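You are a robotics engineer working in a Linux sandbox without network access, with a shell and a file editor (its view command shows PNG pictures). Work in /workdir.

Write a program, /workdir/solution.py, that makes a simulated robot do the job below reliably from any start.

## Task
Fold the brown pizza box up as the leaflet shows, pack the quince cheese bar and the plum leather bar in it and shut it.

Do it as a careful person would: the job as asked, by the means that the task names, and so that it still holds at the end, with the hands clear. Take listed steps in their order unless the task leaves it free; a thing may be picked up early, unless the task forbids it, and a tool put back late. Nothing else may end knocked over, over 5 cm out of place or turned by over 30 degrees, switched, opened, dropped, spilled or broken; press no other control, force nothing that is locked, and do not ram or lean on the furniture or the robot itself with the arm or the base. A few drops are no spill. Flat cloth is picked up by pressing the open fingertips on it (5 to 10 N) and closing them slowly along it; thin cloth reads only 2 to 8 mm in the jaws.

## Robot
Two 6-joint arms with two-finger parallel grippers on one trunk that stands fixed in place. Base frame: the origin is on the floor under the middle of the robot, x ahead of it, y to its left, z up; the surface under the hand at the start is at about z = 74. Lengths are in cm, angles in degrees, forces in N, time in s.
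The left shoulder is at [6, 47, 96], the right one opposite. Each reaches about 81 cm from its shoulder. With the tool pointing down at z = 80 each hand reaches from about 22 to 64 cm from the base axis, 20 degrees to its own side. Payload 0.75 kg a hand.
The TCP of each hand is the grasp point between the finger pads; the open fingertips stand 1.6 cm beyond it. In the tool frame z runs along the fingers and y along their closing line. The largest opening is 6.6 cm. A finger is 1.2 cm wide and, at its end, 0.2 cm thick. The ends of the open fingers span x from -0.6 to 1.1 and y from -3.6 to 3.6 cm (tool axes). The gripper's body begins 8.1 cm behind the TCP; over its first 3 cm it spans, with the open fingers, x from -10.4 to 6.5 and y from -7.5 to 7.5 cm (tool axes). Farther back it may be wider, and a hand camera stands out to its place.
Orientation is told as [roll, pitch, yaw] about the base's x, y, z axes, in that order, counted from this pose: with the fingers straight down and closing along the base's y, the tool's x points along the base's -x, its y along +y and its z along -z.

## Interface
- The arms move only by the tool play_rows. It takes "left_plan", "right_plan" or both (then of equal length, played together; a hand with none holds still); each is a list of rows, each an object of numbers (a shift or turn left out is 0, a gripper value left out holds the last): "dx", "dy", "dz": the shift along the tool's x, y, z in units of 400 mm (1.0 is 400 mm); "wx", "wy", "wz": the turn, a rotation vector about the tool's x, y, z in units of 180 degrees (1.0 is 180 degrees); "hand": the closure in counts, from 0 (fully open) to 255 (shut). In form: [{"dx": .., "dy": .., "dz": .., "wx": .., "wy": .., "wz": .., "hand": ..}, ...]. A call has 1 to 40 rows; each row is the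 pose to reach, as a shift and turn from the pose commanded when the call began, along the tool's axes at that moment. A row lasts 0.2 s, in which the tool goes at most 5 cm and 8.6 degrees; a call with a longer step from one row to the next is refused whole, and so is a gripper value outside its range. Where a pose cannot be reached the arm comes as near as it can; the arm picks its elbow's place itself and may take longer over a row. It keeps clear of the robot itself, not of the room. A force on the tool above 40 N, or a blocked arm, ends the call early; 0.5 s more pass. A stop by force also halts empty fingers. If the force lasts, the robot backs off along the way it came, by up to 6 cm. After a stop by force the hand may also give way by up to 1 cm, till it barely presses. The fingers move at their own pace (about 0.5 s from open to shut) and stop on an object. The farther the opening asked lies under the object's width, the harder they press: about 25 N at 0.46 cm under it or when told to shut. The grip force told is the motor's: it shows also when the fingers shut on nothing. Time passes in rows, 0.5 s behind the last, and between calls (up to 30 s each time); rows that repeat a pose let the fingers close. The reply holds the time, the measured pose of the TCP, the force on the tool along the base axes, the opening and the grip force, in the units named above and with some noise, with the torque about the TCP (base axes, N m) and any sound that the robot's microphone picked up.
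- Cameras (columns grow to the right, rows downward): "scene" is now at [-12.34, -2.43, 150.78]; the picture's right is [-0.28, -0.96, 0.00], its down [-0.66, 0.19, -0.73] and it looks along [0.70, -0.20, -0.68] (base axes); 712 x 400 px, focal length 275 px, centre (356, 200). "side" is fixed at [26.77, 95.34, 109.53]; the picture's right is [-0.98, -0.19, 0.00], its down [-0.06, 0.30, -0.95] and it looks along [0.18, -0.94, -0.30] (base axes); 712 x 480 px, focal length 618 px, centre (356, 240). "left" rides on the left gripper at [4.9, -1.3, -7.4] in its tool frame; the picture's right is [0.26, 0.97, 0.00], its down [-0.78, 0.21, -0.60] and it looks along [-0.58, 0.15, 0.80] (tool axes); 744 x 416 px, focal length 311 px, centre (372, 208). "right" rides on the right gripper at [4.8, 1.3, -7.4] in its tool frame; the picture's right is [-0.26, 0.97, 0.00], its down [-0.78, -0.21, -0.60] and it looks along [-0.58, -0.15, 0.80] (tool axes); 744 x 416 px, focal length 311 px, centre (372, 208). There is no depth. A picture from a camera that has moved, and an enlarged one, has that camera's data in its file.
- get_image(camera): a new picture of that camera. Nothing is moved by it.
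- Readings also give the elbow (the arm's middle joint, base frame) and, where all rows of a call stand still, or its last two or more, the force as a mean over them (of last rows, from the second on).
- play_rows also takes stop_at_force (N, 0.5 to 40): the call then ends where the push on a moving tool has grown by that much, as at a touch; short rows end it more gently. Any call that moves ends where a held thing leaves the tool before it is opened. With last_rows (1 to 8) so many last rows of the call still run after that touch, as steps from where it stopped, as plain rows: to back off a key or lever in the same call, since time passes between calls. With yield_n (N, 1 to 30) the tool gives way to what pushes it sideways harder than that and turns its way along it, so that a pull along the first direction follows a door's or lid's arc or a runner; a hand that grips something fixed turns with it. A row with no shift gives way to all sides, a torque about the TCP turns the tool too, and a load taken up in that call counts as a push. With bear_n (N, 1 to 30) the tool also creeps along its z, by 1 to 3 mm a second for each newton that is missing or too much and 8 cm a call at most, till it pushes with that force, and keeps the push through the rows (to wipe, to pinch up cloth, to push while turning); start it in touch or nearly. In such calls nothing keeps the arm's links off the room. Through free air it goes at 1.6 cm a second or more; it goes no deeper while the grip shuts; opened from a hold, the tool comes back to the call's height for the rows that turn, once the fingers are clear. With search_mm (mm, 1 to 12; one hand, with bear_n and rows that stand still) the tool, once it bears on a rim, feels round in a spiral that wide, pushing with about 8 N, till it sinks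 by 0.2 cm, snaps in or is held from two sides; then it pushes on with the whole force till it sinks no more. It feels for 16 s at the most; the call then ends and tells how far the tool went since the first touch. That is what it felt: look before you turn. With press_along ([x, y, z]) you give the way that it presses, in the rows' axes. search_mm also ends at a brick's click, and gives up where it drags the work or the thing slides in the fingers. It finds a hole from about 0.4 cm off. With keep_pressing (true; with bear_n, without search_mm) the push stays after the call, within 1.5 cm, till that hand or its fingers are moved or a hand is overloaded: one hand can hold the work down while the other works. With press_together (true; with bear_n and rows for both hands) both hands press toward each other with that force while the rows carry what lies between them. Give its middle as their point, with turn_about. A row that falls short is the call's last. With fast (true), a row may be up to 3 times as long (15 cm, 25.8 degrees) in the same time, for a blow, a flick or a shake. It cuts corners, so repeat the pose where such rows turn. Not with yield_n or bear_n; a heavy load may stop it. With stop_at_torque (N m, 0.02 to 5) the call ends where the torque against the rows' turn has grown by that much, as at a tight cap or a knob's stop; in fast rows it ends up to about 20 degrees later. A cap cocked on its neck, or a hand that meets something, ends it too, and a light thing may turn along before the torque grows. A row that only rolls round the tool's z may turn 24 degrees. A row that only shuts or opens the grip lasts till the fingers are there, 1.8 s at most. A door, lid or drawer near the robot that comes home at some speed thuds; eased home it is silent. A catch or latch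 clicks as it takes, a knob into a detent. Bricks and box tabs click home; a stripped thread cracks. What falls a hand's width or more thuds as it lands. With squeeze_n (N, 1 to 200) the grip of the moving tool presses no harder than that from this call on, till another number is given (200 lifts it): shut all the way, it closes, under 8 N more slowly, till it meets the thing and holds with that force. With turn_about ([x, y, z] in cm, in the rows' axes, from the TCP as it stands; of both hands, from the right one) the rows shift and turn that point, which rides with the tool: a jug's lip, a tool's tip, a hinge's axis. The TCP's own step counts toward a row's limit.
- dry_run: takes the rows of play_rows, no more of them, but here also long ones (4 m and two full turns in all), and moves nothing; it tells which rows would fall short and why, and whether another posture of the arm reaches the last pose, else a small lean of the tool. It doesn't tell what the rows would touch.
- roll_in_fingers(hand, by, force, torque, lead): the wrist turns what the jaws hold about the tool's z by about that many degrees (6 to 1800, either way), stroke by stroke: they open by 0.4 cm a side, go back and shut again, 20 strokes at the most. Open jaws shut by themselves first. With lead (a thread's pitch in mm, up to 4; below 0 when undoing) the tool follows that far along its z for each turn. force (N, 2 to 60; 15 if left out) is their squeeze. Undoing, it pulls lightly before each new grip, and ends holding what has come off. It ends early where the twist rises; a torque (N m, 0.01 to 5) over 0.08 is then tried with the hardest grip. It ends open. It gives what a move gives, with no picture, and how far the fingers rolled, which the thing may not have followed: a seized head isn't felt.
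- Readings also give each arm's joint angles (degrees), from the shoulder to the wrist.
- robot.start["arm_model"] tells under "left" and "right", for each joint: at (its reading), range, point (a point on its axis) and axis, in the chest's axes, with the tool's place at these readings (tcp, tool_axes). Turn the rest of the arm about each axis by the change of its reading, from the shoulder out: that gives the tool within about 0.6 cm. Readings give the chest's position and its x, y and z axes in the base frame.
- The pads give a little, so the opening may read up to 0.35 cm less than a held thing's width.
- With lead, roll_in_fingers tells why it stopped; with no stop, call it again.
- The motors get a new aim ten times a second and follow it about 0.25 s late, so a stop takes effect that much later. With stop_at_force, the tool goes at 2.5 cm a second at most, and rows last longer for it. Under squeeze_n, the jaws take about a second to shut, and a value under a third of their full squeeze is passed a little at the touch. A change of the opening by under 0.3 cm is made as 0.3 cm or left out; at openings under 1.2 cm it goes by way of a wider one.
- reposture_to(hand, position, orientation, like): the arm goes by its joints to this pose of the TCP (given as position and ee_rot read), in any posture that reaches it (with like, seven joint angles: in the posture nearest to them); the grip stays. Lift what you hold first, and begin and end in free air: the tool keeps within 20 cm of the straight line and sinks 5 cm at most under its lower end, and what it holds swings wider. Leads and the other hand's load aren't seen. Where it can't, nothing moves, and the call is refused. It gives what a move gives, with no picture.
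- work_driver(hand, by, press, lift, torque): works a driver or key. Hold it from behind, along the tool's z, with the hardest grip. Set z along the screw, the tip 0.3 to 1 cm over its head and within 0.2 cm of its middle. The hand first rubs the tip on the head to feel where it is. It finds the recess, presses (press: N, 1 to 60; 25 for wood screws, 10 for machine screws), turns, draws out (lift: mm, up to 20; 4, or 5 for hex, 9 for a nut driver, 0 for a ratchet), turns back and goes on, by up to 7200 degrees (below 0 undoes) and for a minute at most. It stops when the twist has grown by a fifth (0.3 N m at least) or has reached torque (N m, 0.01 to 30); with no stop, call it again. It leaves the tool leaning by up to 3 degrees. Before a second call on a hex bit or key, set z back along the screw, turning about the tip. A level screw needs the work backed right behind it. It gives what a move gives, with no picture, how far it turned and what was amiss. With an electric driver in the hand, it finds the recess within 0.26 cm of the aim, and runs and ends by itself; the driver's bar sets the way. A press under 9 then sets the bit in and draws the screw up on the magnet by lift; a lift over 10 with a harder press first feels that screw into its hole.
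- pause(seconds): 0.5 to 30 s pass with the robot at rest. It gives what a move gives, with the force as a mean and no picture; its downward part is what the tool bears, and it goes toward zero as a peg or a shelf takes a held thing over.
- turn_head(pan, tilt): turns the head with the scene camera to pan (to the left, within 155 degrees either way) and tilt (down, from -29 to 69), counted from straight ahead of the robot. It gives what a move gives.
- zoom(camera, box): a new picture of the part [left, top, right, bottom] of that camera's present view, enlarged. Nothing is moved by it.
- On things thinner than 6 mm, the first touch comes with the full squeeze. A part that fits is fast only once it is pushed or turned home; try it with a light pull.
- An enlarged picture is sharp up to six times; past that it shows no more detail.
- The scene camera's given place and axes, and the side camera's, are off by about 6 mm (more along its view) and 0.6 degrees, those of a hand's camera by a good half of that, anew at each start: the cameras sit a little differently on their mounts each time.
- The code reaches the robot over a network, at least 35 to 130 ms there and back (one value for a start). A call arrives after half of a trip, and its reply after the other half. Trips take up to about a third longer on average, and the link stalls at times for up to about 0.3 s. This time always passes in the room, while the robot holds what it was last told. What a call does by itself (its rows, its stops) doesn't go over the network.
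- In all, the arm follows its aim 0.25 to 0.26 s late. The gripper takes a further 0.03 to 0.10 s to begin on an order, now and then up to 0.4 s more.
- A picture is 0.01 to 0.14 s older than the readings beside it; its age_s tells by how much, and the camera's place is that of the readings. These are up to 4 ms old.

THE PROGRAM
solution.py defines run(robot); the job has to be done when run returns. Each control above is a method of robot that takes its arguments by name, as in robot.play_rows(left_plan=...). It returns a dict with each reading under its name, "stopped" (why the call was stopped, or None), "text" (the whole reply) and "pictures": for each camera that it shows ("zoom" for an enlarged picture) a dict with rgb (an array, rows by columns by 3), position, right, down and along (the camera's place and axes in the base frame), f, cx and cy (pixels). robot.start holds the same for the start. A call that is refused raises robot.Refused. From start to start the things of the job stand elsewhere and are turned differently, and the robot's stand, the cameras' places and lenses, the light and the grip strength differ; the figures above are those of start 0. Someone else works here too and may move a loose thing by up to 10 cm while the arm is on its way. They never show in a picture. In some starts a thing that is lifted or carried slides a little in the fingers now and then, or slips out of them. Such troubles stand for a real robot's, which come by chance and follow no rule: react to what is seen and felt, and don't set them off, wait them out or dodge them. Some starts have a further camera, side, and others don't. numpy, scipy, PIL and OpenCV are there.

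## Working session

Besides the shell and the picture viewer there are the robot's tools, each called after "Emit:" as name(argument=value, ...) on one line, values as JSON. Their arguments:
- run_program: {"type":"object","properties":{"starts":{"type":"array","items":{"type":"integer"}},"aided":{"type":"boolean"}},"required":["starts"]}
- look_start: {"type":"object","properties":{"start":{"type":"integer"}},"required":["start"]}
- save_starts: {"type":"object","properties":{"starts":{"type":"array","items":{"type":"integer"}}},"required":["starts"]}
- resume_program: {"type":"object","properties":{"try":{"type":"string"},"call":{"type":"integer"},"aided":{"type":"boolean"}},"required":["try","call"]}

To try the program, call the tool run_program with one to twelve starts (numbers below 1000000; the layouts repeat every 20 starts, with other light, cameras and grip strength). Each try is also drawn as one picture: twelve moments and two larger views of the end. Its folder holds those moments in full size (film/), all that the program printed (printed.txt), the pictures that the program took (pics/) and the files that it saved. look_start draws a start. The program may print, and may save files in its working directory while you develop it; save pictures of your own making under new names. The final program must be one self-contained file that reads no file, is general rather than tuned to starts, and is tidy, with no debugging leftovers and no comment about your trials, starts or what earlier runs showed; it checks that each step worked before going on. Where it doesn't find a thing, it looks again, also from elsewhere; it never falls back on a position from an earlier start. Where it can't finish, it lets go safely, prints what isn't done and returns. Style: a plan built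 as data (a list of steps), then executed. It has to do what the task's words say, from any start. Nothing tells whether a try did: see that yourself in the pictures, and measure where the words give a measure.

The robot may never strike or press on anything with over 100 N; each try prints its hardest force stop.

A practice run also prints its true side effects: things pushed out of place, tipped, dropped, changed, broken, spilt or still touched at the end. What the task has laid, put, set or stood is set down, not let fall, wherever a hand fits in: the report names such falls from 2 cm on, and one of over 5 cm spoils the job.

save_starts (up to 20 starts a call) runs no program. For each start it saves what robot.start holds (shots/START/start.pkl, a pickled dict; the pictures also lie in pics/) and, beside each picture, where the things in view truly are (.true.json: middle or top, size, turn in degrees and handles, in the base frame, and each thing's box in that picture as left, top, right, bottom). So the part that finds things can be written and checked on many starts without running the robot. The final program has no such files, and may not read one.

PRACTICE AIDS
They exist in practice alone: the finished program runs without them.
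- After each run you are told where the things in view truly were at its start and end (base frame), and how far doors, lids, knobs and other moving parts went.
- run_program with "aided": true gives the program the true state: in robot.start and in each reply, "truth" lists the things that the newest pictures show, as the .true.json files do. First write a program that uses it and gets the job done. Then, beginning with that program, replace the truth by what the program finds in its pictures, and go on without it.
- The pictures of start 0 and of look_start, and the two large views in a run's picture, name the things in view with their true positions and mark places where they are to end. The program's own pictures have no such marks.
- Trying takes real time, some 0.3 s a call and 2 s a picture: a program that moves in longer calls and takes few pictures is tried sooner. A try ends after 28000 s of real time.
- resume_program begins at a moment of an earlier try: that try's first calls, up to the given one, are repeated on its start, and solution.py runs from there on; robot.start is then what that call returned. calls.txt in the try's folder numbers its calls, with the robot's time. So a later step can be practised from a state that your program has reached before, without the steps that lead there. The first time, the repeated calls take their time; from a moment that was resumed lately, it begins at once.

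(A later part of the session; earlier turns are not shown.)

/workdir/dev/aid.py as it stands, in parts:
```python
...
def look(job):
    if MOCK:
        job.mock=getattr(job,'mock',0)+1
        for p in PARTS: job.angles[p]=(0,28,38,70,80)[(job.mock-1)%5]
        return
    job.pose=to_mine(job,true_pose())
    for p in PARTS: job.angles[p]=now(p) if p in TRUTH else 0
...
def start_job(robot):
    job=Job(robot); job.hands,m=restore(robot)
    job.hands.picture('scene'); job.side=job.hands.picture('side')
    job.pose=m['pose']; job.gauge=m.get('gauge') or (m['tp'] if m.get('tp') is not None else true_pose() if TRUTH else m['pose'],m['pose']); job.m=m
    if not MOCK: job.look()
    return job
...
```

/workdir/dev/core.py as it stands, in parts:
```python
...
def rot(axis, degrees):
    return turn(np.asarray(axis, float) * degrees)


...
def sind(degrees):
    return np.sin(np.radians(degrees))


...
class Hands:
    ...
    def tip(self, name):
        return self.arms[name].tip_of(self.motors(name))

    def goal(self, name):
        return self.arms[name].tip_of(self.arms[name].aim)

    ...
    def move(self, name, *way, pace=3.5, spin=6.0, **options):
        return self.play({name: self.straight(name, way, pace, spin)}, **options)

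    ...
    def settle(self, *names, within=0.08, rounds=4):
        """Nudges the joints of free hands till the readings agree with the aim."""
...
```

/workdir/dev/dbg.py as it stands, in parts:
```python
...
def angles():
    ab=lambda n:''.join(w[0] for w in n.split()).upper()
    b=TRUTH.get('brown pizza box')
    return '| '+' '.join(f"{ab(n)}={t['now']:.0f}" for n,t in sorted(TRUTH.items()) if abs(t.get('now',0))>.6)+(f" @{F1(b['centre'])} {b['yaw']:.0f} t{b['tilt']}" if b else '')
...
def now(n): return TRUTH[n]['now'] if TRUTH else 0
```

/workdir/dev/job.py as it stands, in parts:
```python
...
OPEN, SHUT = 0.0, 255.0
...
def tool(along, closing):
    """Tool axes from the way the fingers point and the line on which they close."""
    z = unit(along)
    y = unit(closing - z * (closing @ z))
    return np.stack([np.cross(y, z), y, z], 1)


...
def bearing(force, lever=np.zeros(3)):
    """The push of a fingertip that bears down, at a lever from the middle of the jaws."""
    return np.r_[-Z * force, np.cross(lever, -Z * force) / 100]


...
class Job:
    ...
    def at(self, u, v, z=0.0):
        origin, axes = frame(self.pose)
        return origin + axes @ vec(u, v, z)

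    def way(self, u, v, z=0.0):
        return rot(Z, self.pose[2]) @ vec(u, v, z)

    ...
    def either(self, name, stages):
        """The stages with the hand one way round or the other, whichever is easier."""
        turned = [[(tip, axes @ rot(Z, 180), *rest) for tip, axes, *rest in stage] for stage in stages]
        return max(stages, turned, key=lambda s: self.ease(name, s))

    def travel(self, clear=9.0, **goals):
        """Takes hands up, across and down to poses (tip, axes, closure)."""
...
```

```bash
cd /workdir; cat dev/job.py
```

```text
# ---------------------------------------------------------------- moves on the card
WALL = 5.82
SIDE_AT, END_AT, EAR_AT = 8.15, 8.65, 8.32
JAWS = 2 * HALF_OPEN
TAPER = 0.088
OPEN, SHUT = 0.0, 255.0
PARK = {"left": (vec(30, 38, 96), lean(-20, 0)), "right": (vec(30, -38, 96), lean(20, 0))}


def closure(width):
    return float(np.clip(255 * (1 - width / JAWS), 0, 255))


def tool(along, closing):
    """Tool axes from the way the fingers point and the line on which they close."""
    z = unit(along)
    y = unit(closing - z * (closing @ z))
    return np.stack([np.cross(y, z), y, z], 1)


def stroke_shape(length, start, goal, anchor, steepest):
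    """Rows of (tilt, width, angle) for jaws that fold a flap while one fingertip stays inside its crease."""
    def corner(angle):
        return vec(-length * cosd(angle) - 0.15 * sind(angle) - anchor, length * sind(angle) - 0.15 * cosd(angle) - 0.15)

    height, tilt, rows = max(corner(start)[1], 0.0), 0.0, []
    for angle in np.arange(start, goal + 1.9, 2.0):
        edge = corner(angle)
        if angle - tilt < 45:
            tilt = max(0.0, np.degrees(np.arctan2(edge[1], -edge[0]) - np.arcsin(height / np.linalg.norm(edge))))
            if tilt > steepest:
                break
        else:
            tilt = min(tilt + 1.2, steepest - 10) if tilt < steepest - 10 else tilt
        out, up = vec(-cosd(tilt), sind(tilt)), vec(sind(tilt), cosd(tilt))
        normal = vec(-sind(angle), -cosd(angle))
        by_edge = edge @ out - TAPER * (edge @ up)
        by_tip = (0.15 - vec(anchor, 0.15) @ normal) / max(out @ normal, 1e-3)
        rows.append((tilt, by_edge if angle - tilt < 85 else by_tip, angle))
    return np.array(rows)


def bearing(force, lever=np.zeros(3)):
    """The push of a fingertip that bears down, at a lever from the middle of the jaws."""
    return np.r_[-Z * force, np.cross(lever, -Z * force) / 100]


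def stroke_stages(crease, inward, slant, length, start, goal, anchor, steepest=52, force=8.0, first=-2.3):
    axis, upright = np.cross(Z, inward), tool(rot(inward, slant) @ -Z, inward)
    pin = crease + inward * anchor + Z * (CARD + 0.5 * abs(sind(slant)))
    shape = stroke_shape(length, start, goal, anchor, steepest)

    def pose(tilt, width, grip, up=0.0):
        lever = rot(axis, tilt) @ inward * width / 2
        return pin - lever + Z * up, rot(axis, tilt) @ upright, grip, bearing(0 if up else force, lever)

    first, bite = first if start < 5 else 0.0, closure(shape[0, 1] - 0.6)
    fold = [pose(t, shape[0, 1], bite) for t in np.arange(first, 0, 0.5)]
    fold += [pose(t, w, closure(w - 0.6 * min(1, (goal - a) / 30))) for t, w, a in shape]
    leave = [pose(shape[-1, 0], w, closure(w)) for w in np.linspace(shape[-1, 1], JAWS, 6)[1:]]
    leave += [pose(shape[-1, 0], JAWS, OPEN, 0.6), pose(shape[-1, 0] - 10, JAWS, OPEN, 7.0)]
    return ([pose(first, JAWS, OPEN, 0.7)], [pose(first, JAWS, OPEN, 0.3), pose(first, JAWS, OPEN, 0.05), pose(first, JAWS, OPEN)],
            [pose(first, shape[0, 1], bite)] * 4, fold + fold[-1:] * 2, leave)


def twist_stages(crease, axis, flat, grip_at, start, goal, back):
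    down = -axis * np.sign(axis[2])

    def pose(angle, grip, up=0.0):
        out = rot(axis, angle) @ flat
        return crease + out * grip_at - down * up, tool(down, np.cross(axis, out)), grip

    ajar = closure(2.5)
    return ([pose(start, OPEN, 5)], [pose(start, OPEN)] + [pose(start, SHUT)] * 4,
            [pose(a, SHUT) for a in np.arange(start, goal + 1, 5)] + [pose(goal, SHUT)],
            [pose(a, SHUT) for a in np.arange(goal, back - 1, -7)] + [pose(back, ajar)] * 3 + [pose(back, ajar, 5)])


class Job:
    def __init__(self, robot):
        self.hands = Hands(robot)
        self.pose, self.angles, self.bars = None, {}, {}

    def at(self, u, v, z=0.0):
        origin, axes = frame(self.pose)
        return origin + axes @ vec(u, v, z)

    def way(self, u, v, z=0.0):
        return rot(Z, self.pose[2]) @ vec(u, v, z)

    def ease(self, name, stages):
        """How far the arm stays from its joints' limits and from a straight wrist."""
        way = [pose for stage in stages for pose in stage]
        joints = [self.hands.arms[name].inverse(tip - axes @ TIP, axes) for tip, axes, *_ in way[::3] + way[-1:]]
        if any(q is None for q in joints) or np.abs(np.diff(joints, axis=0)).max(initial=0) > 120:
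            return -99
        return min(min(margin(q), q[4] + 0.01 * (180 - abs(q[5]))) for q in joints)

    def either(self, name, stages):
        """The stages with the hand one way round or the other, whichever is easier."""
        turned = [[(tip, axes @ rot(Z, 180), *rest) for tip, axes, *rest in stage] for stage in stages]
        return max(stages, turned, key=lambda s: self.ease(name, s))

    def travel(self, clear=9.0, **goals):
        """Takes hands up, across and down to poses (tip, axes, closure)."""
        h, top = self.hands, TABLE + clear
        low = {name: h.straight(name, [(h.goal(name)[0] * (1, 1, 0) + Z * top, None, None)])
               for name in goals if h.goal(name)[0][2] < top - 0.5}
        if low:
            h.play(low)
        if not h.swing(**{name: [(tip + Z * max(0, top - tip[2]), axes, grip)] for name, (tip, axes, grip, *_) in goals.items()}):
            raise Failed("a hand was held up on its way")
        h.play({name: h.straight(name, [goal], pace=2.5) for name, goal in goals.items()})

    def sight(self, name):
        """Finds the box anew in a hand's picture, as that hand has it."""
        view = self.hands.picture(name)
        x, _, count = fit_outline(view, self.pose, self.angles, [0.02, 0.02, 0.1, 0.15, 0.15, 0.05], (0.6, 0.6, 1.0), (25, 12, 6, 4))
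        self.pose = self.pose + x[6:9]
        return x, count

    def park(self, *names):
        self.travel(**{name: PARK[name] + (OPEN,) for name in names})

    # ------------------------------------------------------------ holding and shifting the blank
    def pad(self, name, u, v, tilt=30):
        """The pose of open fingers that rest on the flat card."""
        side = self.hands.arms[name].side
        return self.at(u, v, CARD + 0.5 * sind(tilt)), lean(self.pose[2] + 90 * side, tilt)

    def hold(self, depth=0.9, **pads):
        h = self.hands
        self.travel(**{name: (tip + Z * 1.2, axes, OPEN) for name, (tip, axes) in pads.items()})
        h.settle(*pads, within=0.15, rounds=2)
        h.play({name: h.straight(name, [(tip - Z * depth, axes, OPEN)], pace=0.5) for name, (tip, axes) in pads.items()})

    def lift(self, *names, by=3.0):
        h = self.hands
        h.play({name: h.straight(name, [(h.tip(name)[0] + Z * up, None, None) for up in (0.3, by)]) for name in names})

    def drag(self, target):
        h, depth = self.hands, 0.35
        spots = {"left": (0, 18), "right": (0, -12)}
        pads = {name: self.pad(name, *spot) for name, spot in spots.items()}
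        self.hold(depth, **pads)
        start = self.pose
        n = int(max(np.linalg.norm((target - start)[:2]), abs(target[2] - start[2]) / 3) / 1.0) + 1
        ways = {name: [] for name in spots}
        for t in np.arange(1, n + 1) / n:
            self.pose = start + (target - start) * t
            for name, spot in spots.items():
                tip, axes = self.pad(name, *spot)
                ways[name].append((tip - Z * depth, axes, OPEN))
        h.play({name: h.straight(name, way) for name, way in ways.items()})
        show(h, "dragged", "left", "right")
        self.lift(*spots)

    # ------------------------------------------------------------ folding
    def stroke(self, name, stages, squeeze):
        """Folds a flap with one hand: one fingertip pins the card inside the crease, the other works on the flap."""
        h = self.hands
        above, press, bite, fold, leave = self.either(name, stages)
        self.travel(**{name: above[0]})
        h.settle(name)
        h.move(name, *press, pace=0.3)
        h.move(name, *bite, squeeze_n=squeeze)
        show(h, "bite", name)
        h.move(name, *fold, spin=3)
        show(h, "top", name)
        h.move(name, *leave)
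        show(h, "off")

    def fold_side(self, name, sign, v, slant):
        part = "right side" if sign > 0 else "left side"
        for k in range(6):
            self.look()
            start = self.angles[part]
            if start > 76:
                return
            reach = WALL * cosd(start) + 0.15 * sind(start) - TAPER * WALL * sind(start)
            anchor = min(JAWS - reach - (0.42 if start < 5 else 0.65), 5.2)
            self.stroke(name, stroke_stages(self.at(sign * SIDE_AT, v), self.way(-sign, 0), slant, WALL, start,
                                            152 if anchor > 3 else 140, anchor), 6 if start < 45 else 25)

    def twist(self, name, stages):
        """Pinches a standing flap from above and turns it about its crease."""
        h = self.hands
        above, pinch, fold, leave = self.either(name, stages)
        self.travel(**{name: above[0]})
        h.move(name, *pinch, pace=2, squeeze_n=25)
        show(h, "pinch", name)
        h.move(name, *fold)
        show(h, "top", "left", "right")
        h.move(name, *leave, spin=7.5)
        show(h, "off")

    def ear_stages(self, sign, end):
        up = self.way(sign * cosd(86), 0, sind(86))
        crease = self.at(sign * SIDE_AT, end * EAR_AT, 0.15) + up * 3.4
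        return twist_stages(crease, up * sign * end, self.way(0, end), 3.5, 0, 160, 95)

    def roll_way(self):
        across_, axis = self.way(0, 1), self.way(-1, 0)

        def pose(inward, high, tilt, width):
            axes = rot(axis, -tilt) @ tool(-Z, across_)
            return self.at(0, inward - END_AT, high + 0.15) - axes[:, 1] * width / 2, axes, closure(width)

        way = [pose(-13.5, 0.9, 47, 0), pose(-10.5, 0.9, 47, 0)]
        for a in np.arange(10, 91, 5):
            way.append(pose(-9.5 * cosd(a), 9.5 * sind(a), 47, JAWS * np.clip((a - 30) / 30, 0, 1)))
        for bend in np.arange(10, 181, 5):
            top = min(bend / 2, 90) if bend < 150 else bend - 90 + (180 - bend) / 2
            inward = 0.67 * sind(top) + 3.3 * sind(bend) - 0.15 * cosd(bend)
            high = WALL + 0.67 * cosd(top) + 3.3 * cosd(bend) + 0.15 * sind(bend)
            tilt = min(47, (180 - bend) / 3)
            width = min(JAWS, (inward + 0.15) / cosd(tilt) + max(0, 90 - bend) / 10)
            way.append(pose(inward, high, tilt, width))
        return way

    def roll_front(self):
        h, name = self.hands, "right"
        way, = self.either(name, [self.roll_way()])
        self.travel(**{name: way[0]})
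        h.settle(name, within=0.15)
        for part in np.array_split(np.arange(1, len(way)), 7):
            h.move(name, *[way[i] for i in part], pace=1.2, spin=3, squeeze_n=200)
            show(h, f"roll {part[-1]}", "left", "right")
            self.peek()

    # ------------------------------------------------------------ the bars
    def carry(self, source, target, floor, clear):
        """Takes a bar by its long sides from one place (x, y, yaw) and sets it down at another."""
        h, name = self.hands, "right"

        def stages(tilt, turned):
            def pose(place, high, grip):
                return vec(place[0], place[1], TABLE + high), lean(place[2], tilt), grip

            a = source + (0, 0, 180 * (abs(wrap(source[2] - 30)) > 90))
            b = target + (0, 0, 180 * turned)
            low = 0.35 + 0.5 * sind(tilt)
            return ([pose(a, 3.5, OPEN)], [pose(a, low, OPEN)] + [pose(a, low, SHUT)] * 6, [pose(a, clear, SHUT)],
                    [pose(b, clear, SHUT)], [pose(b, floor + low - 0.15, SHUT)] + [pose(b, floor + low - 0.15, closure(6.0))] * 3,
                    [pose(b, clear + 2, closure(6.0))])

        choices = [self.either(name, stages(tilt, turned)) for tilt in (0, 12, 24, 36) for turned in (0, 1)]
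        above, take, up, over, put, leave = max(choices, key=lambda s: min(self.ease(name, s), 15))
        self.travel(**{name: above[0]})
        h.settle(name, within=0.15)
        h.move(name, *take, pace=1.2, squeeze_n=6)
        show(h, "take", name)
        h.move(name, *up, pace=1.5)
        h.move(name, *over, pace=2.5)
        h.move(name, *put, pace=1.0)
        show(h, "put", name)
        h.move(name, *leave, pace=2)
```

```bash
cd /workdir; for f in dev/aid.py dev/dbg.py dev/mock.py dev/mk.sh dev/y1.py dev/y2.py dev/x1.py dev/ev.py dev/draw.py dev/lay.py; do echo "#### $f"; cat $f; done; ls runs
```

```text
#### dev/aid.py
def to_mine(job,p):
    "true planar pose (x,y,yaw) -> calibrated frame"
    a,b=job.gauge
    return vec(*(b[:2]+rot(Z,b[2]-a[2])[:2,:2]@(vec(*p[:2])-a[:2])),p[2]+b[2]-a[2])
PARTS=[f'{s} {p}' for s in('left','right') for p in('side','front ear','back ear','lid wing')]+['front wall','wall top','inner wall','back wall','lid','lid flap']
def look(job):
    if MOCK:
        job.mock=getattr(job,'mock',0)+1
        for p in PARTS: job.angles[p]=(0,28,38,70,80)[(job.mock-1)%5]
        return
    job.pose=to_mine(job,true_pose())
    for p in PARTS: job.angles[p]=now(p) if p in TRUTH else 0
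Job.look=look
def peek(job,P=None,half=16):
    if getattr(job,'side',None) is not None and job.peeks: zoom_at(job.hands,job.side,job.at(*(P or job.peeks)),half,'side')
Job.peek=peek; Job.peeks=None
def start_job(robot):
    job=Job(robot); job.hands,m=restore(robot)
    job.hands.picture('scene'); job.side=job.hands.picture('side')
    job.pose=m['pose']; job.gauge=m.get('gauge') or (m['tp'] if m.get('tp') is not None else true_pose() if TRUTH else m['pose'],m['pose']); job.m=m
    if not MOCK: job.look()
    return job
def save(job,name):
    checkpoint(job.hands,name,**dict(job.m,pose=job.pose,gauge=job.gauge))
def bar(job,name):
    if MOCK: return {'q':vec(37.3,-24,26),'p':vec(63.2,-18.3,-9)}[name[0]]
    t=TRUTH[name]; return to_mine(job,(*t['centre'][:2],t['yaw']+90))
#### dev/dbg.py
import pickle, base64, sys
np.set_printoptions(precision=2, suppress=True, linewidth=200)
F0=lambda a:','.join(f'{x:.0f}' for x in a)
F1=lambda a:','.join(f'{x:.1f}' for x in a)
F2=lambda a:','.join(f'{x:.2f}' for x in a)
TRUTH={}
NCALL=[0]
_call=Hands.call
def call(s,control,**k):
    r=_call(s,control,**k); NCALL[0]+=1
    if 'truth' in r: TRUTH.update({t['name'].replace('brown pizza box ',''):t for t in r['truth']})
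    extra=[l for l in r['text'].split('\n') if l.strip() and not l.startswith(('stop','time_s','left_','right_','chest','head','left joints','right joints'))]
    if control in('play_rows','pause','reposture_to') and (extra or r['stopped']): print(f'  [{NCALL[0]}] TEXT',str(r['stopped'])[:100],[e[:200] for e in extra])
    return r
Hands.call=call
def angles():
    ab=lambda n:''.join(w[0] for w in n.split()).upper()
    b=TRUTH.get('brown pizza box')
    return '| '+' '.join(f"{ab(n)}={t['now']:.0f}" for n,t in sorted(TRUTH.items()) if abs(t.get('now',0))>.6)+(f" @{F1(b['centre'])} {b['yaw']:.0f} t{b['tilt']}" if b else '')
def show(h,tag,*names):
    s=f'[{NCALL[0]}] {tag}'
    for n in names: s+=f" {n[0]}:e {F2(h.tip(n)[0]-h.goal(n)[0])} F {F0(h.reply[n+'_ft_force'])} o{h.reply[n+'_opening']}"
    print(s,angles())
def true_pose():
    M={'brown pizza box':(0,0),'back wall':(0,11.57),'front wall':(0,-11.57),'inner wall':(0,-18.02),'left back ear':(-11.05,11.26),'left front ear':(-11.05,-11.26),'right back ear':(11.05,11.26),'right front ear':(11.05,-11.26),'left side':(-11.06,0),'right side':(11.06,0),'lid':(0,22.63),'wall top':(0,-14.81),'left lid wing':(-9.95,22.98),'right lid wing':(9.95,22.98)}
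    T=TRUTH; n=[k for k in M if k in T and T[k]['centre'][2]<74.25]
    a=np.array([complex(*M[k]) for k in n]); b=np.array([complex(*T[k]['centre'][:2]) for k in n])
    if len(n)<3: return vec(*T['brown pizza box']['centre'][:2],T['brown pizza box']['yaw'])
    r=((b-b.mean())*(a-a.mean()).conj()).sum(); r/=abs(r); c=b.mean()-r*a.mean()
    return vec(c.real,c.imag,np.degrees(np.angle(r)))
def strip(o):
    if isinstance(o,dict): return {k:strip(v) for k,v in o.items() if k!='rgb'}
    return o
def checkpoint(h,name,**more):
    st=dict(arms={n:strip(vars(a)) for n,a in h.arms.items()},more=strip(more),n=NCALL[0])
    pickle.dump(st,open(f'state_{name}.pkl','wb')); print(f'== checkpoint {name} at call {NCALL[0]} t={h.reply["time_s"]}')
def restore(robot):
    st=pickle.loads(base64.b64decode(STATE)); h=Hands(robot); NCALL[0]=st['n']
    for n,a in h.arms.items(): vars(a).update({'drive':st['arms'][n]['aim'],**st['arms'][n]})
    if 'truth' in robot.start: TRUTH.update({t['name'].replace('brown pizza box ',''):t for t in robot.start['truth']})
    return h,st['more']
def zoom_at(h,view,P,half,camera='scene'):
    u,v=project(view,P); H,W=(400,712) if camera=='scene' else (480,712) if camera=='side' else (416,744)
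    hw=min(W/2,half*view['f']/((np.array(P)-view['position'])@view['along'])); hh=hw*H/W
    u=np.clip(u,hw,W-hw); v=np.clip(v,hh,H-hh)
    return h.call('zoom',camera=camera,box=[int(u-hw),int(v-hh),int(u+hw),int(v+hh)])['pictures']['zoom']
MOCK=False
def tracker(m):
    p0=m.get('tp') if m.get('tp') is not None else (true_pose() if TRUTH else None)
    def box():
        d=true_pose()-p0 if TRUTH else 0
        c,B=frame(m['pose']+d); return B,lambda u,v,z=0:c+B@vec(u,v,z)
    return box
def now(n): return TRUTH[n]['now'] if TRUTH else 0
#### dev/mock.py
"""Runs solution.py against a kinematic stand-in, to catch reach errors and typos."""
import sys,os,pickle,numpy as np,io,contextlib
G={}; exec(compile(open('/workdir/solution.py').read(),'solution.py','exec'),G)
from scipy.spatial.transform import Rotation as Ro
os.chdir('/workdir/tmp')
class Mock:
    class Refused(Exception): pass
    def __init__(s):
        s.start=pickle.load(open('/workdir/shots/0/start.pkl','rb')); s.r=dict(s.start,text='',stopped=None); s.arms={n:G['Arm'](n) for n in('left','right')}; s.cmd={}
        for n in s.arms: s.cmd[n]=(np.array(s.r[n+'_position']),Ro.from_euler('xyz',s.r[n+'_ee_rot'],degrees=True).as_matrix()@G['DOWN'])
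        if 'STATE' in G:
            st=pickle.loads(G['base64'].b64decode(G['STATE']))
            for n in s.arms: s.cmd[n]=st['arms'][n]['sent']; s.r[n+'_joint angles']=list(np.insert(st['arms'][n]['aim'],2,0)); s.put(n)
            s.start=dict(s.r)
    def put(s,n):
        a=s.arms[n]; q=a.inverse(*s.cmd[n],np.delete(s.r[n+'_joint angles'],2))
        if G['margin'](q)<0: print('MOCK: command out of reach',n,s.cmd[n][0]); return
        q=q+G['DROOP']*a.load(q); p,R=a.forward(q)
        s.r[n+'_position']=list(p); s.r[n+'_ee_rot']=list(Ro.from_matrix(R@G['DOWN'].T).as_euler('xyz',degrees=True)); s.r[n+'_joint angles']=list(np.insert(q,2,0))
    def play_rows(s,**k):
        for n in s.arms:
            if n+'_plan' in k:
                p0,R0=s.cmd[n]; pp,RR=p0,R0; assert len(k[n+'_plan'])<=40
                for r in k[n+'_plan']:
                    p=p0+R0@np.array([r.get(a,0) for a in('dx','dy','dz')])*40; R=R0@Ro.from_rotvec(np.array([r.get(a,0) for a in('wx','wy','wz')])*np.pi).as_matrix()
                    d,w=np.linalg.norm(p-pp),np.degrees(Ro.from_matrix(RR.T@R).magnitude())
                    if d>5 or w>8.6: print('MOCK: row too long',n,d,w,p)
                    pp,RR=p,R; s.cmd[n]=(p,R); s.put(n)
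                    if 'hand' in r: s.r[n+'_opening']=round(6.6*(1-r['hand']/255),2)
                    b=p+np.array([(a,b,-9.6) for a,b in((-10.4,0),(6.5,0),(0,7.5),(0,-7.5))])@R.T
                    if b[:,2].min()<74.5 or b[:,0].min()<18.7: print('MOCK: body low/near',n,p.round(1),b.min(0).round(1))
                    if abs(s.r[n+'_joint angles'][5])<8: print('MOCK: wrist straight',n,p.round(1))
        return dict(s.r)
    def reposture_to(s,hand,position,orientation,like):
        s.cmd[hand]=(np.array(position),Ro.from_euler('xyz',orientation,degrees=True).as_matrix()@G['DOWN']); s.r[hand+'_joint angles']=like; s.put(hand); return dict(s.r)
    def get_image(s,camera): return dict(s.r,pictures={camera:s.start['pictures'].get(camera,s.start['pictures']['scene'])})
    def zoom(s,camera,box): return dict(s.r,pictures={'zoom':s.start['pictures'].get(camera,s.start['pictures']['scene'])})
    def pause(s,**k): return dict(s.r)
    turn_head=pause
G['MOCK']=True
buf=io.StringIO()
try:
    with contextlib.redirect_stdout(buf): G['run'](Mock())
    ok=True
except BaseException as e:
    import traceback; ok=False; tb=traceback.format_exc().split('\n')
L=buf.getvalue().split('\n'); M=[l for l in L if 'MOCK' in l]
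print('\n'.join(M[:6]+([f'... {len(M)} in all'] if len(M)>6 else [])))
print('mock ok' if ok else '\n'.join(L[-3:]+[l[:200] for l in tb if '~~' not in l and '^^' not in l][3:]))
#### dev/mk.sh
#!/bin/sh
# mk.sh exp [state.pkl]
cd /workdir
cat dev/core.py dev/job.py dev/dbg.py dev/aid.py > solution.py
if [ -n "$2" ]; then echo "STATE='$(base64 -w0 $2)'" >> solution.py; fi
cat dev/$1.py >> solution.py
python3 -m py_compile solution.py
python3 dev/mock.py
#### dev/y1.py
def run(robot):
    job=start_job(robot); h=job.hands
    job.carry(bar(job,'quince cheese bar'),vec(51,-28,0),0,2)
    job.drag(vec(35,2,0)); job.park('right'); job.look(); print(job.pose); job.mock=0
    save(job,'s1')
    job.fold_side('left',1,6.5,6)
    save(job,'far')
    job.drag(vec(38.5,1,10)); job.park('left'); job.look(); print(job.pose); job.mock=0
    job.fold_side('right',-1,-6,20)
    save(job,'near')
#### dev/y2.py
def run(robot):
    job=start_job(robot); h=job.hands; name='left'; part='right side'; job.side=None
    for sl in(6,15):
      for N in(10,17):
        for tilt in(-3,-4.2,-5.4):
          res=[]
          for sq in(6,10,15):
            def make():
                st=job.either(name,stroke_stages(job.at(SIDE_AT-.15,6.5),job.way(-1,0),sl,WALL,0,150,(JAWS-WALL)/2,12,N,tilt))
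                return [[(t,a,closure(4.8) if k in(2,3) else g,p) for t,a,g,p in s] for k,s in enumerate(st)]
            job.look(); job.angles={}
            if h.goal(name)[0][2]>76: job.travel(**{name:make()[0][0]})
            else: h.move(name,make()[0][0])
            x,n=job.sight(name) if not MOCK else (np.zeros(9),0)
            above,press,bite,fold,leave=make()
            def T():
                R=h.tip(name)[1]; c=R[:,1]*np.sign(R[:,1]@job.way(-1,0)); return -np.degrees(np.arcsin(c[2]))
            h.move(name,*above); h.settle(name); t0=T()
            h.move(name,*press,pace=.3); t1=T()
            h.move(name,*bite,squeeze_n=sq); t2=T(); o=h.reply[name+'_opening']
            h.move(name,*fold)
            res.append(f"{now(part):2.0f}({now(part)-T():4.1f}) t{t0:.1f},{t1:.1f},{t2:.1f} o{o:.2f}/{h.reply[name+'_opening']:.2f}")
            # put the blank back by the amount it crept
            h.move(name,leave[4],leave[5],*above)
          print(sl,N,tilt,' | '.join(res))
    print(angles())
#### dev/x1.py
def run(robot):
    h=Hands(robot); rng=np.random.default_rng(1)
    park={n:(vec(30,-42*a.side,98),lean(20*a.side,0)) for n,a in h.arms.items()}
    for n in park: h.reposture(n,*park[n])
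    h.call('turn_head',pan=8,tilt=56)
    scene=h.picture('scene'); pose,score=search_blank(scene)
    view=zoom_at(h,scene,vec(pose[0],pose[1]+7,74),36)
    x,info,n=fit_outline(view,pose,[.6]*6,[3,3,5],(25,15,8,4,4)); pose=pose+x[6:]
    print('blank',pose,score,n,x,'true',true_pose())
    c,B=frame(pose); sights=[]; mounts={}
    for name,arm in h.arms.items():
        pics=[]; s=arm.side
        while len(pics)<9:
            P=c+vec(rng.uniform(-6,8),rng.uniform(-12,12)+(-4 if s>0 else 6),rng.uniform(5,11))
            R=lean(s*rng.uniform(30,100),rng.uniform(0,45),rng.uniform(-100,100))
            p=P-R@TIP; q=arm.inverse(p,R)
            body=p+np.array([(a,b,-9) for a,b in((-10.4,0),(6.5,0),(0,7.5),(0,-7.5))])@R.T
            if margin(q)<15 or abs(q[4])<20 or body[:,0].min()<22 or body[:,0].max()>54 or body[:,2].min()<78: continue
            cam=p+R@vec(4.9,0,-7.4); d=R@vec(-.58,0,.8); g=B.T@(cam+d*(74-cam[2])/d[2]-c)
            if d[2]>-.7 or abs(g[0])>10 or not -15<g[1]<22: continue
            h.swing(**{name:[(P,R,0)]}); show(h,'cal',name); pic=h.picture(name); pics.append(pic)
            x,info,n=fit_outline(pic,pose,(2,2,2,5,5,5),[1e-3]*3,(60,60,40,40,25,15,8,5,4,4))
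            cov=np.linalg.inv(info[:6,:6])+np.diag([.05]*3+[.1]*3)**2
            print('   ',n,F2(x[:6]),F2(np.sqrt(np.diag(cov))))
            if n>40: sights.append((name,h.motors(name),shifted(pic,x),np.linalg.cholesky(np.linalg.inv(cov)).T))
        tcp,R=h.read(name); given=placed(pic,R.T@(pic['position']-tcp),R.T@axes_of(pic))
        mounts[name]=(given,)+fit_mount(given,pics); print('mount',F2(mounts[name][1]))
        h.swing(**{name:[park[name]+(0,)]})
    pickle.dump((sights,mounts,pose,true_pose(),view),open('cal.pkl','wb'))
    pose,miss=fit_arms(h.arms,sights,mounts,pose)
    print('pose',pose,true_pose(),'rms',np.sqrt((miss**2).mean(0)))
    for a in h.arms.values(): print(F1(a.offset),F2(a.flex))
    x,info,n=fit_outline(view,pose,[.8]*6,[1e-3]*3,(25,15,8,4,4)); print('scene',x,n)
    checkpoint(h,'cal',pose=pose,scene=scene,err=x[:6])
#### dev/ev.py
exec(open('/workdir/dev/core.py').read()); exec(open('/workdir/dev/job.py').read())
np.set_printoptions(precision=1,suppress=True,linewidth=200)
job=Job.__new__(Job); job.hands=Hands.__new__(Hands); job.hands.arms={n:Arm(n) for n in('left','right')}
BODY=np.array([(a,b,c) for a,b,c in((-10.4,0,-11),(6.5,0,-8),(1.5,7.5,-8.1),(1.5,-7.5,-8.1),(-3,7.5,-11),(-3,-7.5,-11))])
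def ev(name,stages):
    arm=job.hands.arms[name]; out=[]
    for flip in (0,180):
        way=[(t,a@rot(Z,flip)) for s in stages for t,a,*_ in s][::2]
        W=np.array([np.linalg.norm(t-a@TIP-a[:,2]*20-arm.shoulder) for t,a in way])
        if W.max()>60.5: return f'far {W.max():.1f}'
        Q=np.array([arm.inverse(t-a@TIP,a) for t,a in way]); B=np.array([t-a@TIP+BODY@a.T for t,a in way])
        if np.abs(np.diff(Q[:,5])).max(initial=0)>200 or np.abs(Q[:,5]).max()>172: continue
        out.append(f'[f{flip} w{W.max():.1f} q4 {Q[:,3].min():.0f}..{Q[:,3].max():.0f} q5 {Q[:,4].min():.0f}..{Q[:,4].max():.0f} q6 {Q[:,5].min():.0f}..{Q[:,5].max():.0f} x{B[...,0].min():.1f}..{B[...,0].max():.1f} z{B[...,2].min()-74:.1f}]')
    return ' '.join(out)
def side(name,sign,v,slant,start=0,anchor=.3): return ev(name,stroke_stages(job.at(sign*SIDE_AT,v),job.way(-sign,0),slant,WALL,start,150,anchor))
#### dev/draw.py
import json,time,glob,pickle,sys
exec(open('/workdir/dev/core.py').read())
np.set_printoptions(precision=2,suppress=True,linewidth=200)
def load(f):
    v={k:(np.array(x) if isinstance(x,list) else x) for k,x in json.load(open(f[:-4]+'.json')).items()}
    v['rgb']=cv2.imread(f)[...,::-1].copy(); return v
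def draw(view,pose,angles,scale=1):
    im=cv2.resize(view['rgb'],None,fx=scale,fy=scale); ch,q,n=silhouette(view,placements(pose,angles))
    for a,b in zip(q*scale,n): cv2.line(im,tuple(a.astype(int)),tuple((a+b*4).astype(int)),(255,0,0),1)
    return im[...,::-1]
#### dev/lay.py
import pickle,json,numpy as np,cv2
exec(open('dev/core.py').read())
tiles=[]
for s in range(20):
    st=pickle.load(open(f'shots/{s}/start.pkl','rb')); T={}
    import glob
    for f in glob.glob(f'shots/{s}/pics/*.true.json'):
        for t in json.load(open(f))['things']: T[t['name']]=t
    g=lambda n:(f"({T[n]['centre'][0]:.0f},{T[n]['centre'][1]:.0f},{T[n]['yaw']:.0f})" if n in T else '-')
    print(s,g('brown pizza box'),g('quince cheese bar'),g('plum leather bar'),[n for n in T if 'pizza' not in n and 'bar' not in n],list(st['pictures']))
    v=st['pictures']['scene']
    xs,ys=np.arange(85,5,-.4),np.arange(80,-60,-.4)
    grid=np.stack(np.meshgrid(xs,ys,[74.],indexing='ij'),-1)[:,:,0]
    im=sample(v['rgb'],project(v,grid)).copy()
    for x in (20,40,60): cv2.line(im,(0,int((85-x)/.4)),(350,int((85-x)/.4)),(255,255,0),1)
    for y in (-40,-20,0,20,40): cv2.line(im,(int((80-y)/.4),0),(int((80-y)/.4),200),(255,0,0) if y==0 else (255,255,0),1)
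    cv2.putText(im,str(s),(3,15),0,.6,(255,0,255),2); tiles.append(im)
cv2.imwrite('tmp/a.png',np.vstack([np.hstack(tiles[i:i+5]) for i in range(0,20,5)])[...,::-1])
002_start0
003_start0
004_start7
005_start7
006_start7
007_start7
008_start13
009_start4
009_start5
010_start10
010_start16
011_start0
012_start0
013_start0
014_start0
015_start0
016_start0
017_start0
018_start0
019_start0
020_start0
021_start0
022_start0
023_start0
024_start0
025_start0
026_start0
027_start0
028_start0
029_start0
```

View /workdir/start0/pics/000_scene.png

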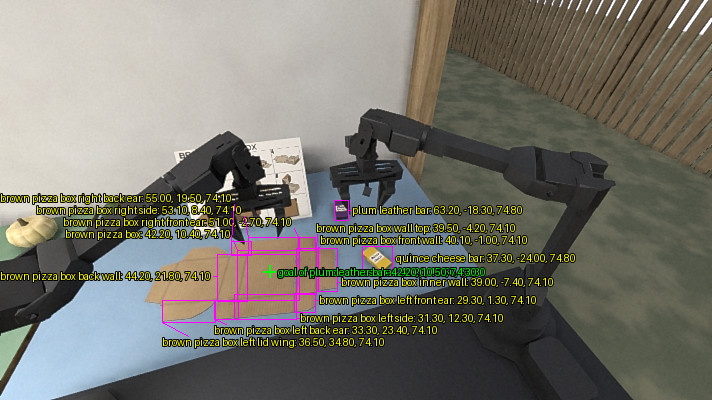

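View /workdir/start0/pics/000_side.png

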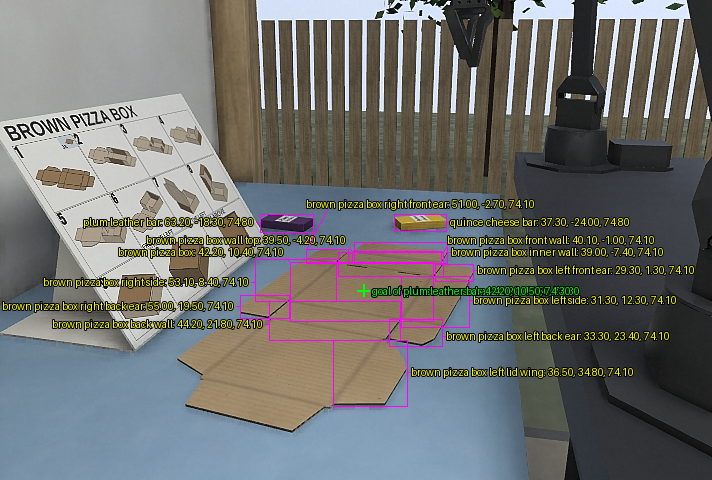

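```bash
cd /workdir; cat runs/029_start0/printed.txt | cut -c1-220; echo; tail -40 runs/028_start0/printed.txt | cut -c1-260
```

```text
6 10 -3  0(-10.3) t-2.8,-2.5,-2.0 o6.36/5.06 | -0(-10.3) t-3.0,-2.1,-1.8 o4.89/4.75 | -0(-10.4) t-3.0,-1.9,-1.6 o4.97/4.84
6 10 -4.2  0(-10.4) t-4.4,-3.0,-2.6 o5.68/4.81 |  0(-10.8) t-4.2,-2.7,-2.1 o5.42/4.89 | -0(-10.6) t-4.3,-2.4,-2.4 o5.07/4.76
6 10 -5.4  0(-10.4) t-5.4,-3.9,-3.4 o5.01/4.91 |  0(-10.3) t-5.4,-3.8,-3.1 o4.99/4.85 |  0(-10.2) t-5.2,-4.2,-3.5 o4.84/4.75
6 17 -3  0(-10.1) t-2.8,-1.3,-1.2 o6.06/4.78 |  1(-9.4) t-2.8,-1.2,-1.0 o6.04/4.80 | -0(-10.3) t-3.1,-1.6,-1.1 o5.17/4.80
6 17 -4.2  1(-9.2) t-4.2,-2.1,-2.0 o6.10/4.95 | 15( 4.6) t-4.1,-2.4,-2.0 o6.14/6.04 |  0(-10.4) t-4.0,-2.3,-1.7 o5.40/4.72
6 17 -5.4  0(-10.6) t-5.3,-3.3,-2.7 o5.51/4.88 | 10(-0.3) t-5.6,-3.2,-2.7 o5.33/5.13 |  0(-10.3) t-5.3,-3.1,-2.9 o5.13/4.78
15 10 -3  1(-9.1) t-3.0,-2.3,-2.1 o6.10/5.01 | 13( 2.7) t-3.0,-2.1,-1.7 o5.56/5.16 |  0(-10.2) t-3.3,-2.0,-1.7 o5.04/4.84
15 10 -4.2 12( 2.0) t-4.1,-2.8,-2.7 o5.49/5.29 |  0(-10.3) t-4.2,-3.0,-2.7 o5.12/4.84 |  0(-10.4) t-4.1,-3.2,-2.8 o5.01/4.85
15 10 -5.4  0(-10.1) t-5.6,-4.1,-3.9 o4.97/4.94 | -0(-10.5) t-5.3,-4.9,-4.1 o4.94/4.85 | -0(-10.7) t-5.5,-4.6,-4.1 o4.91/4.77
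15 17 -3 13( 3.0) t-3.3,-1.9,-2.0 o6.31/6.24 | -0(-10.0) t-3.0,-1.9,-2.3 o4.88/4.84 | -0(-10.1) t-2.9,-2.0,-2.0 o4.81/4.71
15 17 -4.2 -0(-10.0) t-4.1,-2.6,-2.3 o5.46/4.76 | -0(-10.4) t-4.0,-2.3,-2.5 o4.84/4.73 | -0(-10.2) t-4.3,-2.9,-2.9 o4.84/4.84
15 17 -5.4  0(-10.1) t-5.4,-3.6,-3.2 o4.88/4.78 | -0(-10.9) t-5.4,-3.9,-3.0 o4.78/4.84 | -0(-9.9) t-5.4,-3.6,-3.0 o4.94/4.72
| LS=-2 RBE=-1 @23.0,4.2,74.3 27 t6

8 8 6 [1.2 t-0.9 o6.07 I0.27,0.41 f6][1.3 t-0.5 o5.82 I0.09,0.38 f4][2.2 t0.3 o5.82 I0.10,0.37 f4][2.9 t1.0 o5.82 I0.10,0.37 f3][3.9 t1.9 o5.82 I0.14,0.38 f4][7.1 t5.0 o5.81 I0.15,0.40 f4][0.0 t8.6 o5.66 I0.21,0.36 f0]
14 8 6 [0.0 t-0.7 o6.04 I0.30,0.37 f7][0.0 t-0.2 o6.02 I0.30,0.37 f6][0.0 t0.6 o5.64 I0.13,0.38 f1][0.0 t1.3 o5.62 I0.13,0.37 f0][0.0 t2.1 o5.59 I0.12,0.38 f0][0.0 t5.6 o5.56 I0.16,0.37 f0][0.0 t9.3 o5.55 I0.19,0.38 f0]
14 15 6 [0.1 t-0.5 o5.88 I0.09,0.36 f5][-0.0 t0.3 o5.79 I0.08,0.38 f2][0.0 t0.7 o5.68 I0.09,0.38 f0][0.0 t1.3 o5.67 I0.09,0.38 f0][0.0 t2.7 o5.66 I0.09,0.36 f0][0.0 t5.8 o5.62 I0.10,0.38 f0][0.0 t9.3 o5.60 I0.12,0.39 f0]
8 4 6 [0.3 t-0.9 o6.14 I0.36,0.39 f5][0.9 t-0.3 o6.12 I0.34,0.39 f4][1.5 t0.3 o6.10 I0.30,0.37 f4][2.3 t1.2 o6.07 I0.35,0.36 f4][3.1 t1.9 o6.07 I0.36,0.39 f3][0.8 t5.4 o5.53 I0.27,0.41 f1][0.8 t8.8 o5.49 I0.27,0.42 f0]
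10 8 15 [1.4 t-0.5 o6.16 I0.52,0.48 f6][1.5 t-0.3 o6.06 I0.42,0.47 f6][2.5 t0.7 o6.04 I0.42,0.46 f6][3.4 t1.5 o6.04 I0.44,0.47 f6][4.6 t2.7 o5.86 I0.28,0.48 f6][7.8 t6.0 o5.84 I0.30,0.47 f6][10.8 t9.1 o5.81 I0.34,0.49 f4]
```

```bash
cd /workdir
cat > dev/y3.py <<'E'
def run(robot):
    job=start_job(robot); h=job.hands; name='left'; part='right side'; job.side=None
    for sl in(4,14):
      for N in(8,15):
          res=[]
          for tilt in(-4,-3,-2,-1):
            job.look(); job.angles={}
            inward=job.way(-1,0); axis=np.cross(Z,inward); up=tool(rot(inward,sl)@-Z,inward); low=.5*sind(sl)
            def P(t,z,g,n): return job.at(11.0,10.6,z+low),rot(axis,t)@up,g,bearing(n)
            def F(t):
                c=job.at(8.15,10.6,.15); R=rot(axis,t)
                return c+R@(job.at(11.1,10.6,low)-c),R@up,SHUT,bearing(N)
            above,press,bite,fold=job.either(name,[[P(tilt,1,OPEN,0)],[P(tilt,.4,OPEN,0),P(tilt,.15,OPEN,0),P(tilt,.15,OPEN,N)],[P(tilt,.15,SHUT,N)]*4,[F(t) for t in(0,2,4,6,8,10,12,12)]])
            if h.goal(name)[0][2]>76: job.travel(**{name:above[0]})
            def T():
                R=h.tip(name)[1]; c=R[:,1]*np.sign(R[:,1]@job.way(-1,0)); return -np.degrees(np.arcsin(c[2]))
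            h.move(name,*above); h.settle(name)
            h.move(name,*press,pace=.3); t1=T(); fz=h.reply[name+'_ft_force'][2]
            h.move(name,*bite,squeeze_n=15); t2=T(); o=h.reply[name+'_opening']; f=h.reply[name+'_finger_force']
            h.move(name,*fold)
            res.append(f"{tilt}: {now(part):2.0f}/{T():.0f} t{t1:.1f},{t2:.1f} F{fz:.0f} o{o:.2f}/{h.reply[name+'_opening']:.2f} f{f:.0f}")
            h.move(name,fold[0]); h.move(name,*[fold[0][:2]+(OPEN,)]*3,*above)
          print(sl,N,' | '.join(res)); print(angles())
E
sh dev/mk.sh y3 runs/025_start0/state_s1.pkl
```

```text
mock ok
```

Emit:
resume_program(try="025_start0", call=65, aided=true)

```text
start 0: the program ran to its end; ended at 372 s after 148 calls; force stops 4, the hardest at 48 N; side effects: none; picture: runs/030_start0/film.png
truly, at the start (base frame, cm): brown pizza box middle [42.2, 10.4, 74.1], turned -10.0 degrees; quince cheese bar middle [37.3, -24.0, 74.8], turned -64.0 degrees; brown pizza box inside top [42.2, 10.5, 74.3], turned -10.0 degrees; plum leather bar middle [63.2, -18.3, 74.8], turned -99.0 degrees; brown pizza box left front ear middle [29.3, 1.3, 74.1], turned to -0.0 degrees (shut 90.0, open 0.0); brown pizza box left side middle [31.3, 12.3, 74.1], turned to -0.0 degrees (shut 90.0, open 0.0); brown pizza box inner wall middle [39.0, -7.4, 74.1], turned to -0.0 degrees (shut 90.0, open 0.0); brown pizza box front wall middle [40.1, -1.0, 74.1], turned to -0.0 degrees (shut 90.0, open 0.0); brown pizza box wall top middle [39.5, -4.2, 74.1], turned to -0.0 degrees (shut 90.0, open 0.0); brown pizza box left back ear middle [33.3, 23.4, 74.1], turned to 0.0 degrees (shut 90.0, open 0.0); brown pizza box back wall middle [44.2, 21.8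, 74.1], turned to -0.0 degrees (shut 90.0, open 0.0); brown pizza box right front ear middle [51.0, -2.7, 74.1], turned to -0.0 degrees (shut 90.0, open 0.0); brown pizza box right side middle [53.1, 8.4, 74.1], turned to -0.0 degrees (shut 90.0, open 0.0); brown pizza box left lid wing middle [36.5, 34.8, 74.1], turned to 0.0 degrees (shut 90.0, open 0.0); brown pizza box right back ear middle [55.0, 19.5, 74.1], turned to 0.0 degrees (shut 90.0, open 0.0)
truly, at the end (base frame, cm): brown pizza box middle [36.8, 5.0, 74.2], turned -5.0 degrees; quince cheese bar middle [50.8, -29.0, 74.8], turned -91.0 degrees; brown pizza box inside top [36.8, 5.1, 74.3], turned -5.0 degrees; plum leather bar middle [63.2, -18.3, 74.8], turned -99.0 degrees; brown pizza box right back ear middle [48.8, 15.2, 74.2], turned to 0.1 degrees (shut 90.0, open 0.0); brown pizza box back wall middle [37.8, 16.5, 74.1], turned to 0.0 degrees (shut 90.0, open 0.0); brown pizza box right side middle [47.8, 4.0, 74.2], turned to 0.0 degrees (shut 90.0, open 0.0); brown pizza box right lid wing middle [48.7, 27.0, 74.2], turned to 0.1 degrees (shut 90.0, open 0.0); brown pizza box lid middle [38.7, 27.5, 74.1], turned to -0.0 degrees (shut 90.0, open 0.0); brown pizza box left back ear middle [26.7, 17.1, 74.2], turned to 0.6 degrees (shut 90.0, open 0.0); brown pizza box right front ear middle [46.8, -7.2, 74.2], turned to 0.0 degrees (shut 90.0, open 0.0); brown pizza box left lid wing middle [28.8, 28.7, 74.2], turned to 0.2 degrees (shut 90.0, open 0.0); brown pizza box left side middle [25.8, 5.9, 74.2], turned to 0.2 degrees (shut 90.0, open 0.0); brown pizza box lid flap middle [39.6, 38.0, 74.2], turned to 0.1 degrees (shut 90.0, open 0.0); brown pizza box front wall middle [35.8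, -6.6, 74.2], turned to -0.0 degrees (shut 90.0, open 0.0); pizza box leaflet middle [73.8, 13.7, 87.3], turned -93.0 degrees
truly, parts that move: brown pizza box left front ear turns from 90 (shut) to 0 (open) degrees: -0 at the start, -0 to -0 on the way, 0 at the end; brown pizza box left side turns from 90 (shut) to 0 (open) degrees: -0 at the start, -0 to 0.3 on the way, 0.2 at the end; brown pizza box inner wall turns from 90 (shut) to 0 (open) degrees: -0 at the start, -0 to -0 on the way, -0 at the end; brown pizza box front wall turns from 90 (shut) to 0 (open) degrees: -0 at the start, -0 to -0 on the way, -0 at the end; brown pizza box wall top turns from 90 (shut) to 0 (open) degrees: -0 at the start, -0 to -0 on the way, -0 at the end; brown pizza box left back ear turns from 90 (shut) to 0 (open) degrees: 0 at the start, 0 to 0.7 on the way, 0.6 at the end; brown pizza box back wall turns from 90 (shut) to 0 (open) degrees: -0 at the start, -0.2 to 0.1 on the way, 0 at the end; brown pizza box right front ear turns from 90 (shut) to 0 (open) degrees: -0 at the start, -0 to -0 on the way, 0 at the end
4 8 -4: -0/11 t-3.5,-3.2 F14 o4.24/0.72 f14 | -3: 10/11 t-2.7,-2.4 F15 o5.84/5.16 f14 | -2: 10/11 t-1.6,-1.7 F15 o5.99/5.16 f13 | -1:  0/11 t-0.8,-1.2 F14 o5.75/2.82 f13
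|  @40.6,2.9,74.2 -8 t0
  [127] TEXT stopped in row 2 (left hand): the force on the tool passed its limit at 44 N (the readings are from  []
  [133] TEXT stopped in row 2 (left hand): the force on the tool passed its limit at 40 N (the readings are from  []
4 15 -4: 10/11 t-2.9,-2.5 F20 o5.82/5.17 f14 | -3: 10/11 t-2.2,-2.4 F18 o6.04/5.17 f14 | -2:  0/10 t-1.9,-2.2 F22 o6.02/3.28 f13 | -1:  1/11 t-0.5,-0.8 F21 o5.92/1.92 f13
|  @40.9,3.2,74.2 -9 t0
14 8 -4: 12/12 t-3.4,-2.4 F19 o5.16/5.16 f14 | -3: 11/12 t-2.4,-2.0 F14 o5.17/5.17 f14 | -2: 11/12 t-1.7,-1.1 F13 o5.17/5.17 f14 | -1: 10/11 t-0.9,-0.8 F14 o5.79/5.16 f13
|  @38.7,4.2,74.2 -9 t0
  [192] TEXT stopped in row 2 (left hand): the force on the tool passed its limit at 40 N (the readings are from  []
  [203] TEXT stopped in row 2 (left hand): the force on the tool passed its limit at 48 N (the readings are from  []
14 15 -4: 11/12 t-2.6,-2.4 F24 o5.67/5.17 f14 | -3:  0/10 t-2.0,-2.1 F22 o6.17/3.17 f15 | -2:  8/11 t-1.7,-1.8 F21 o6.24/5.17 f14 | -1:  0/11 t-0.5,-0.6 F23 o6.11/2.83 f14
|  @36.8,5.0,74.2 -5 t0
```

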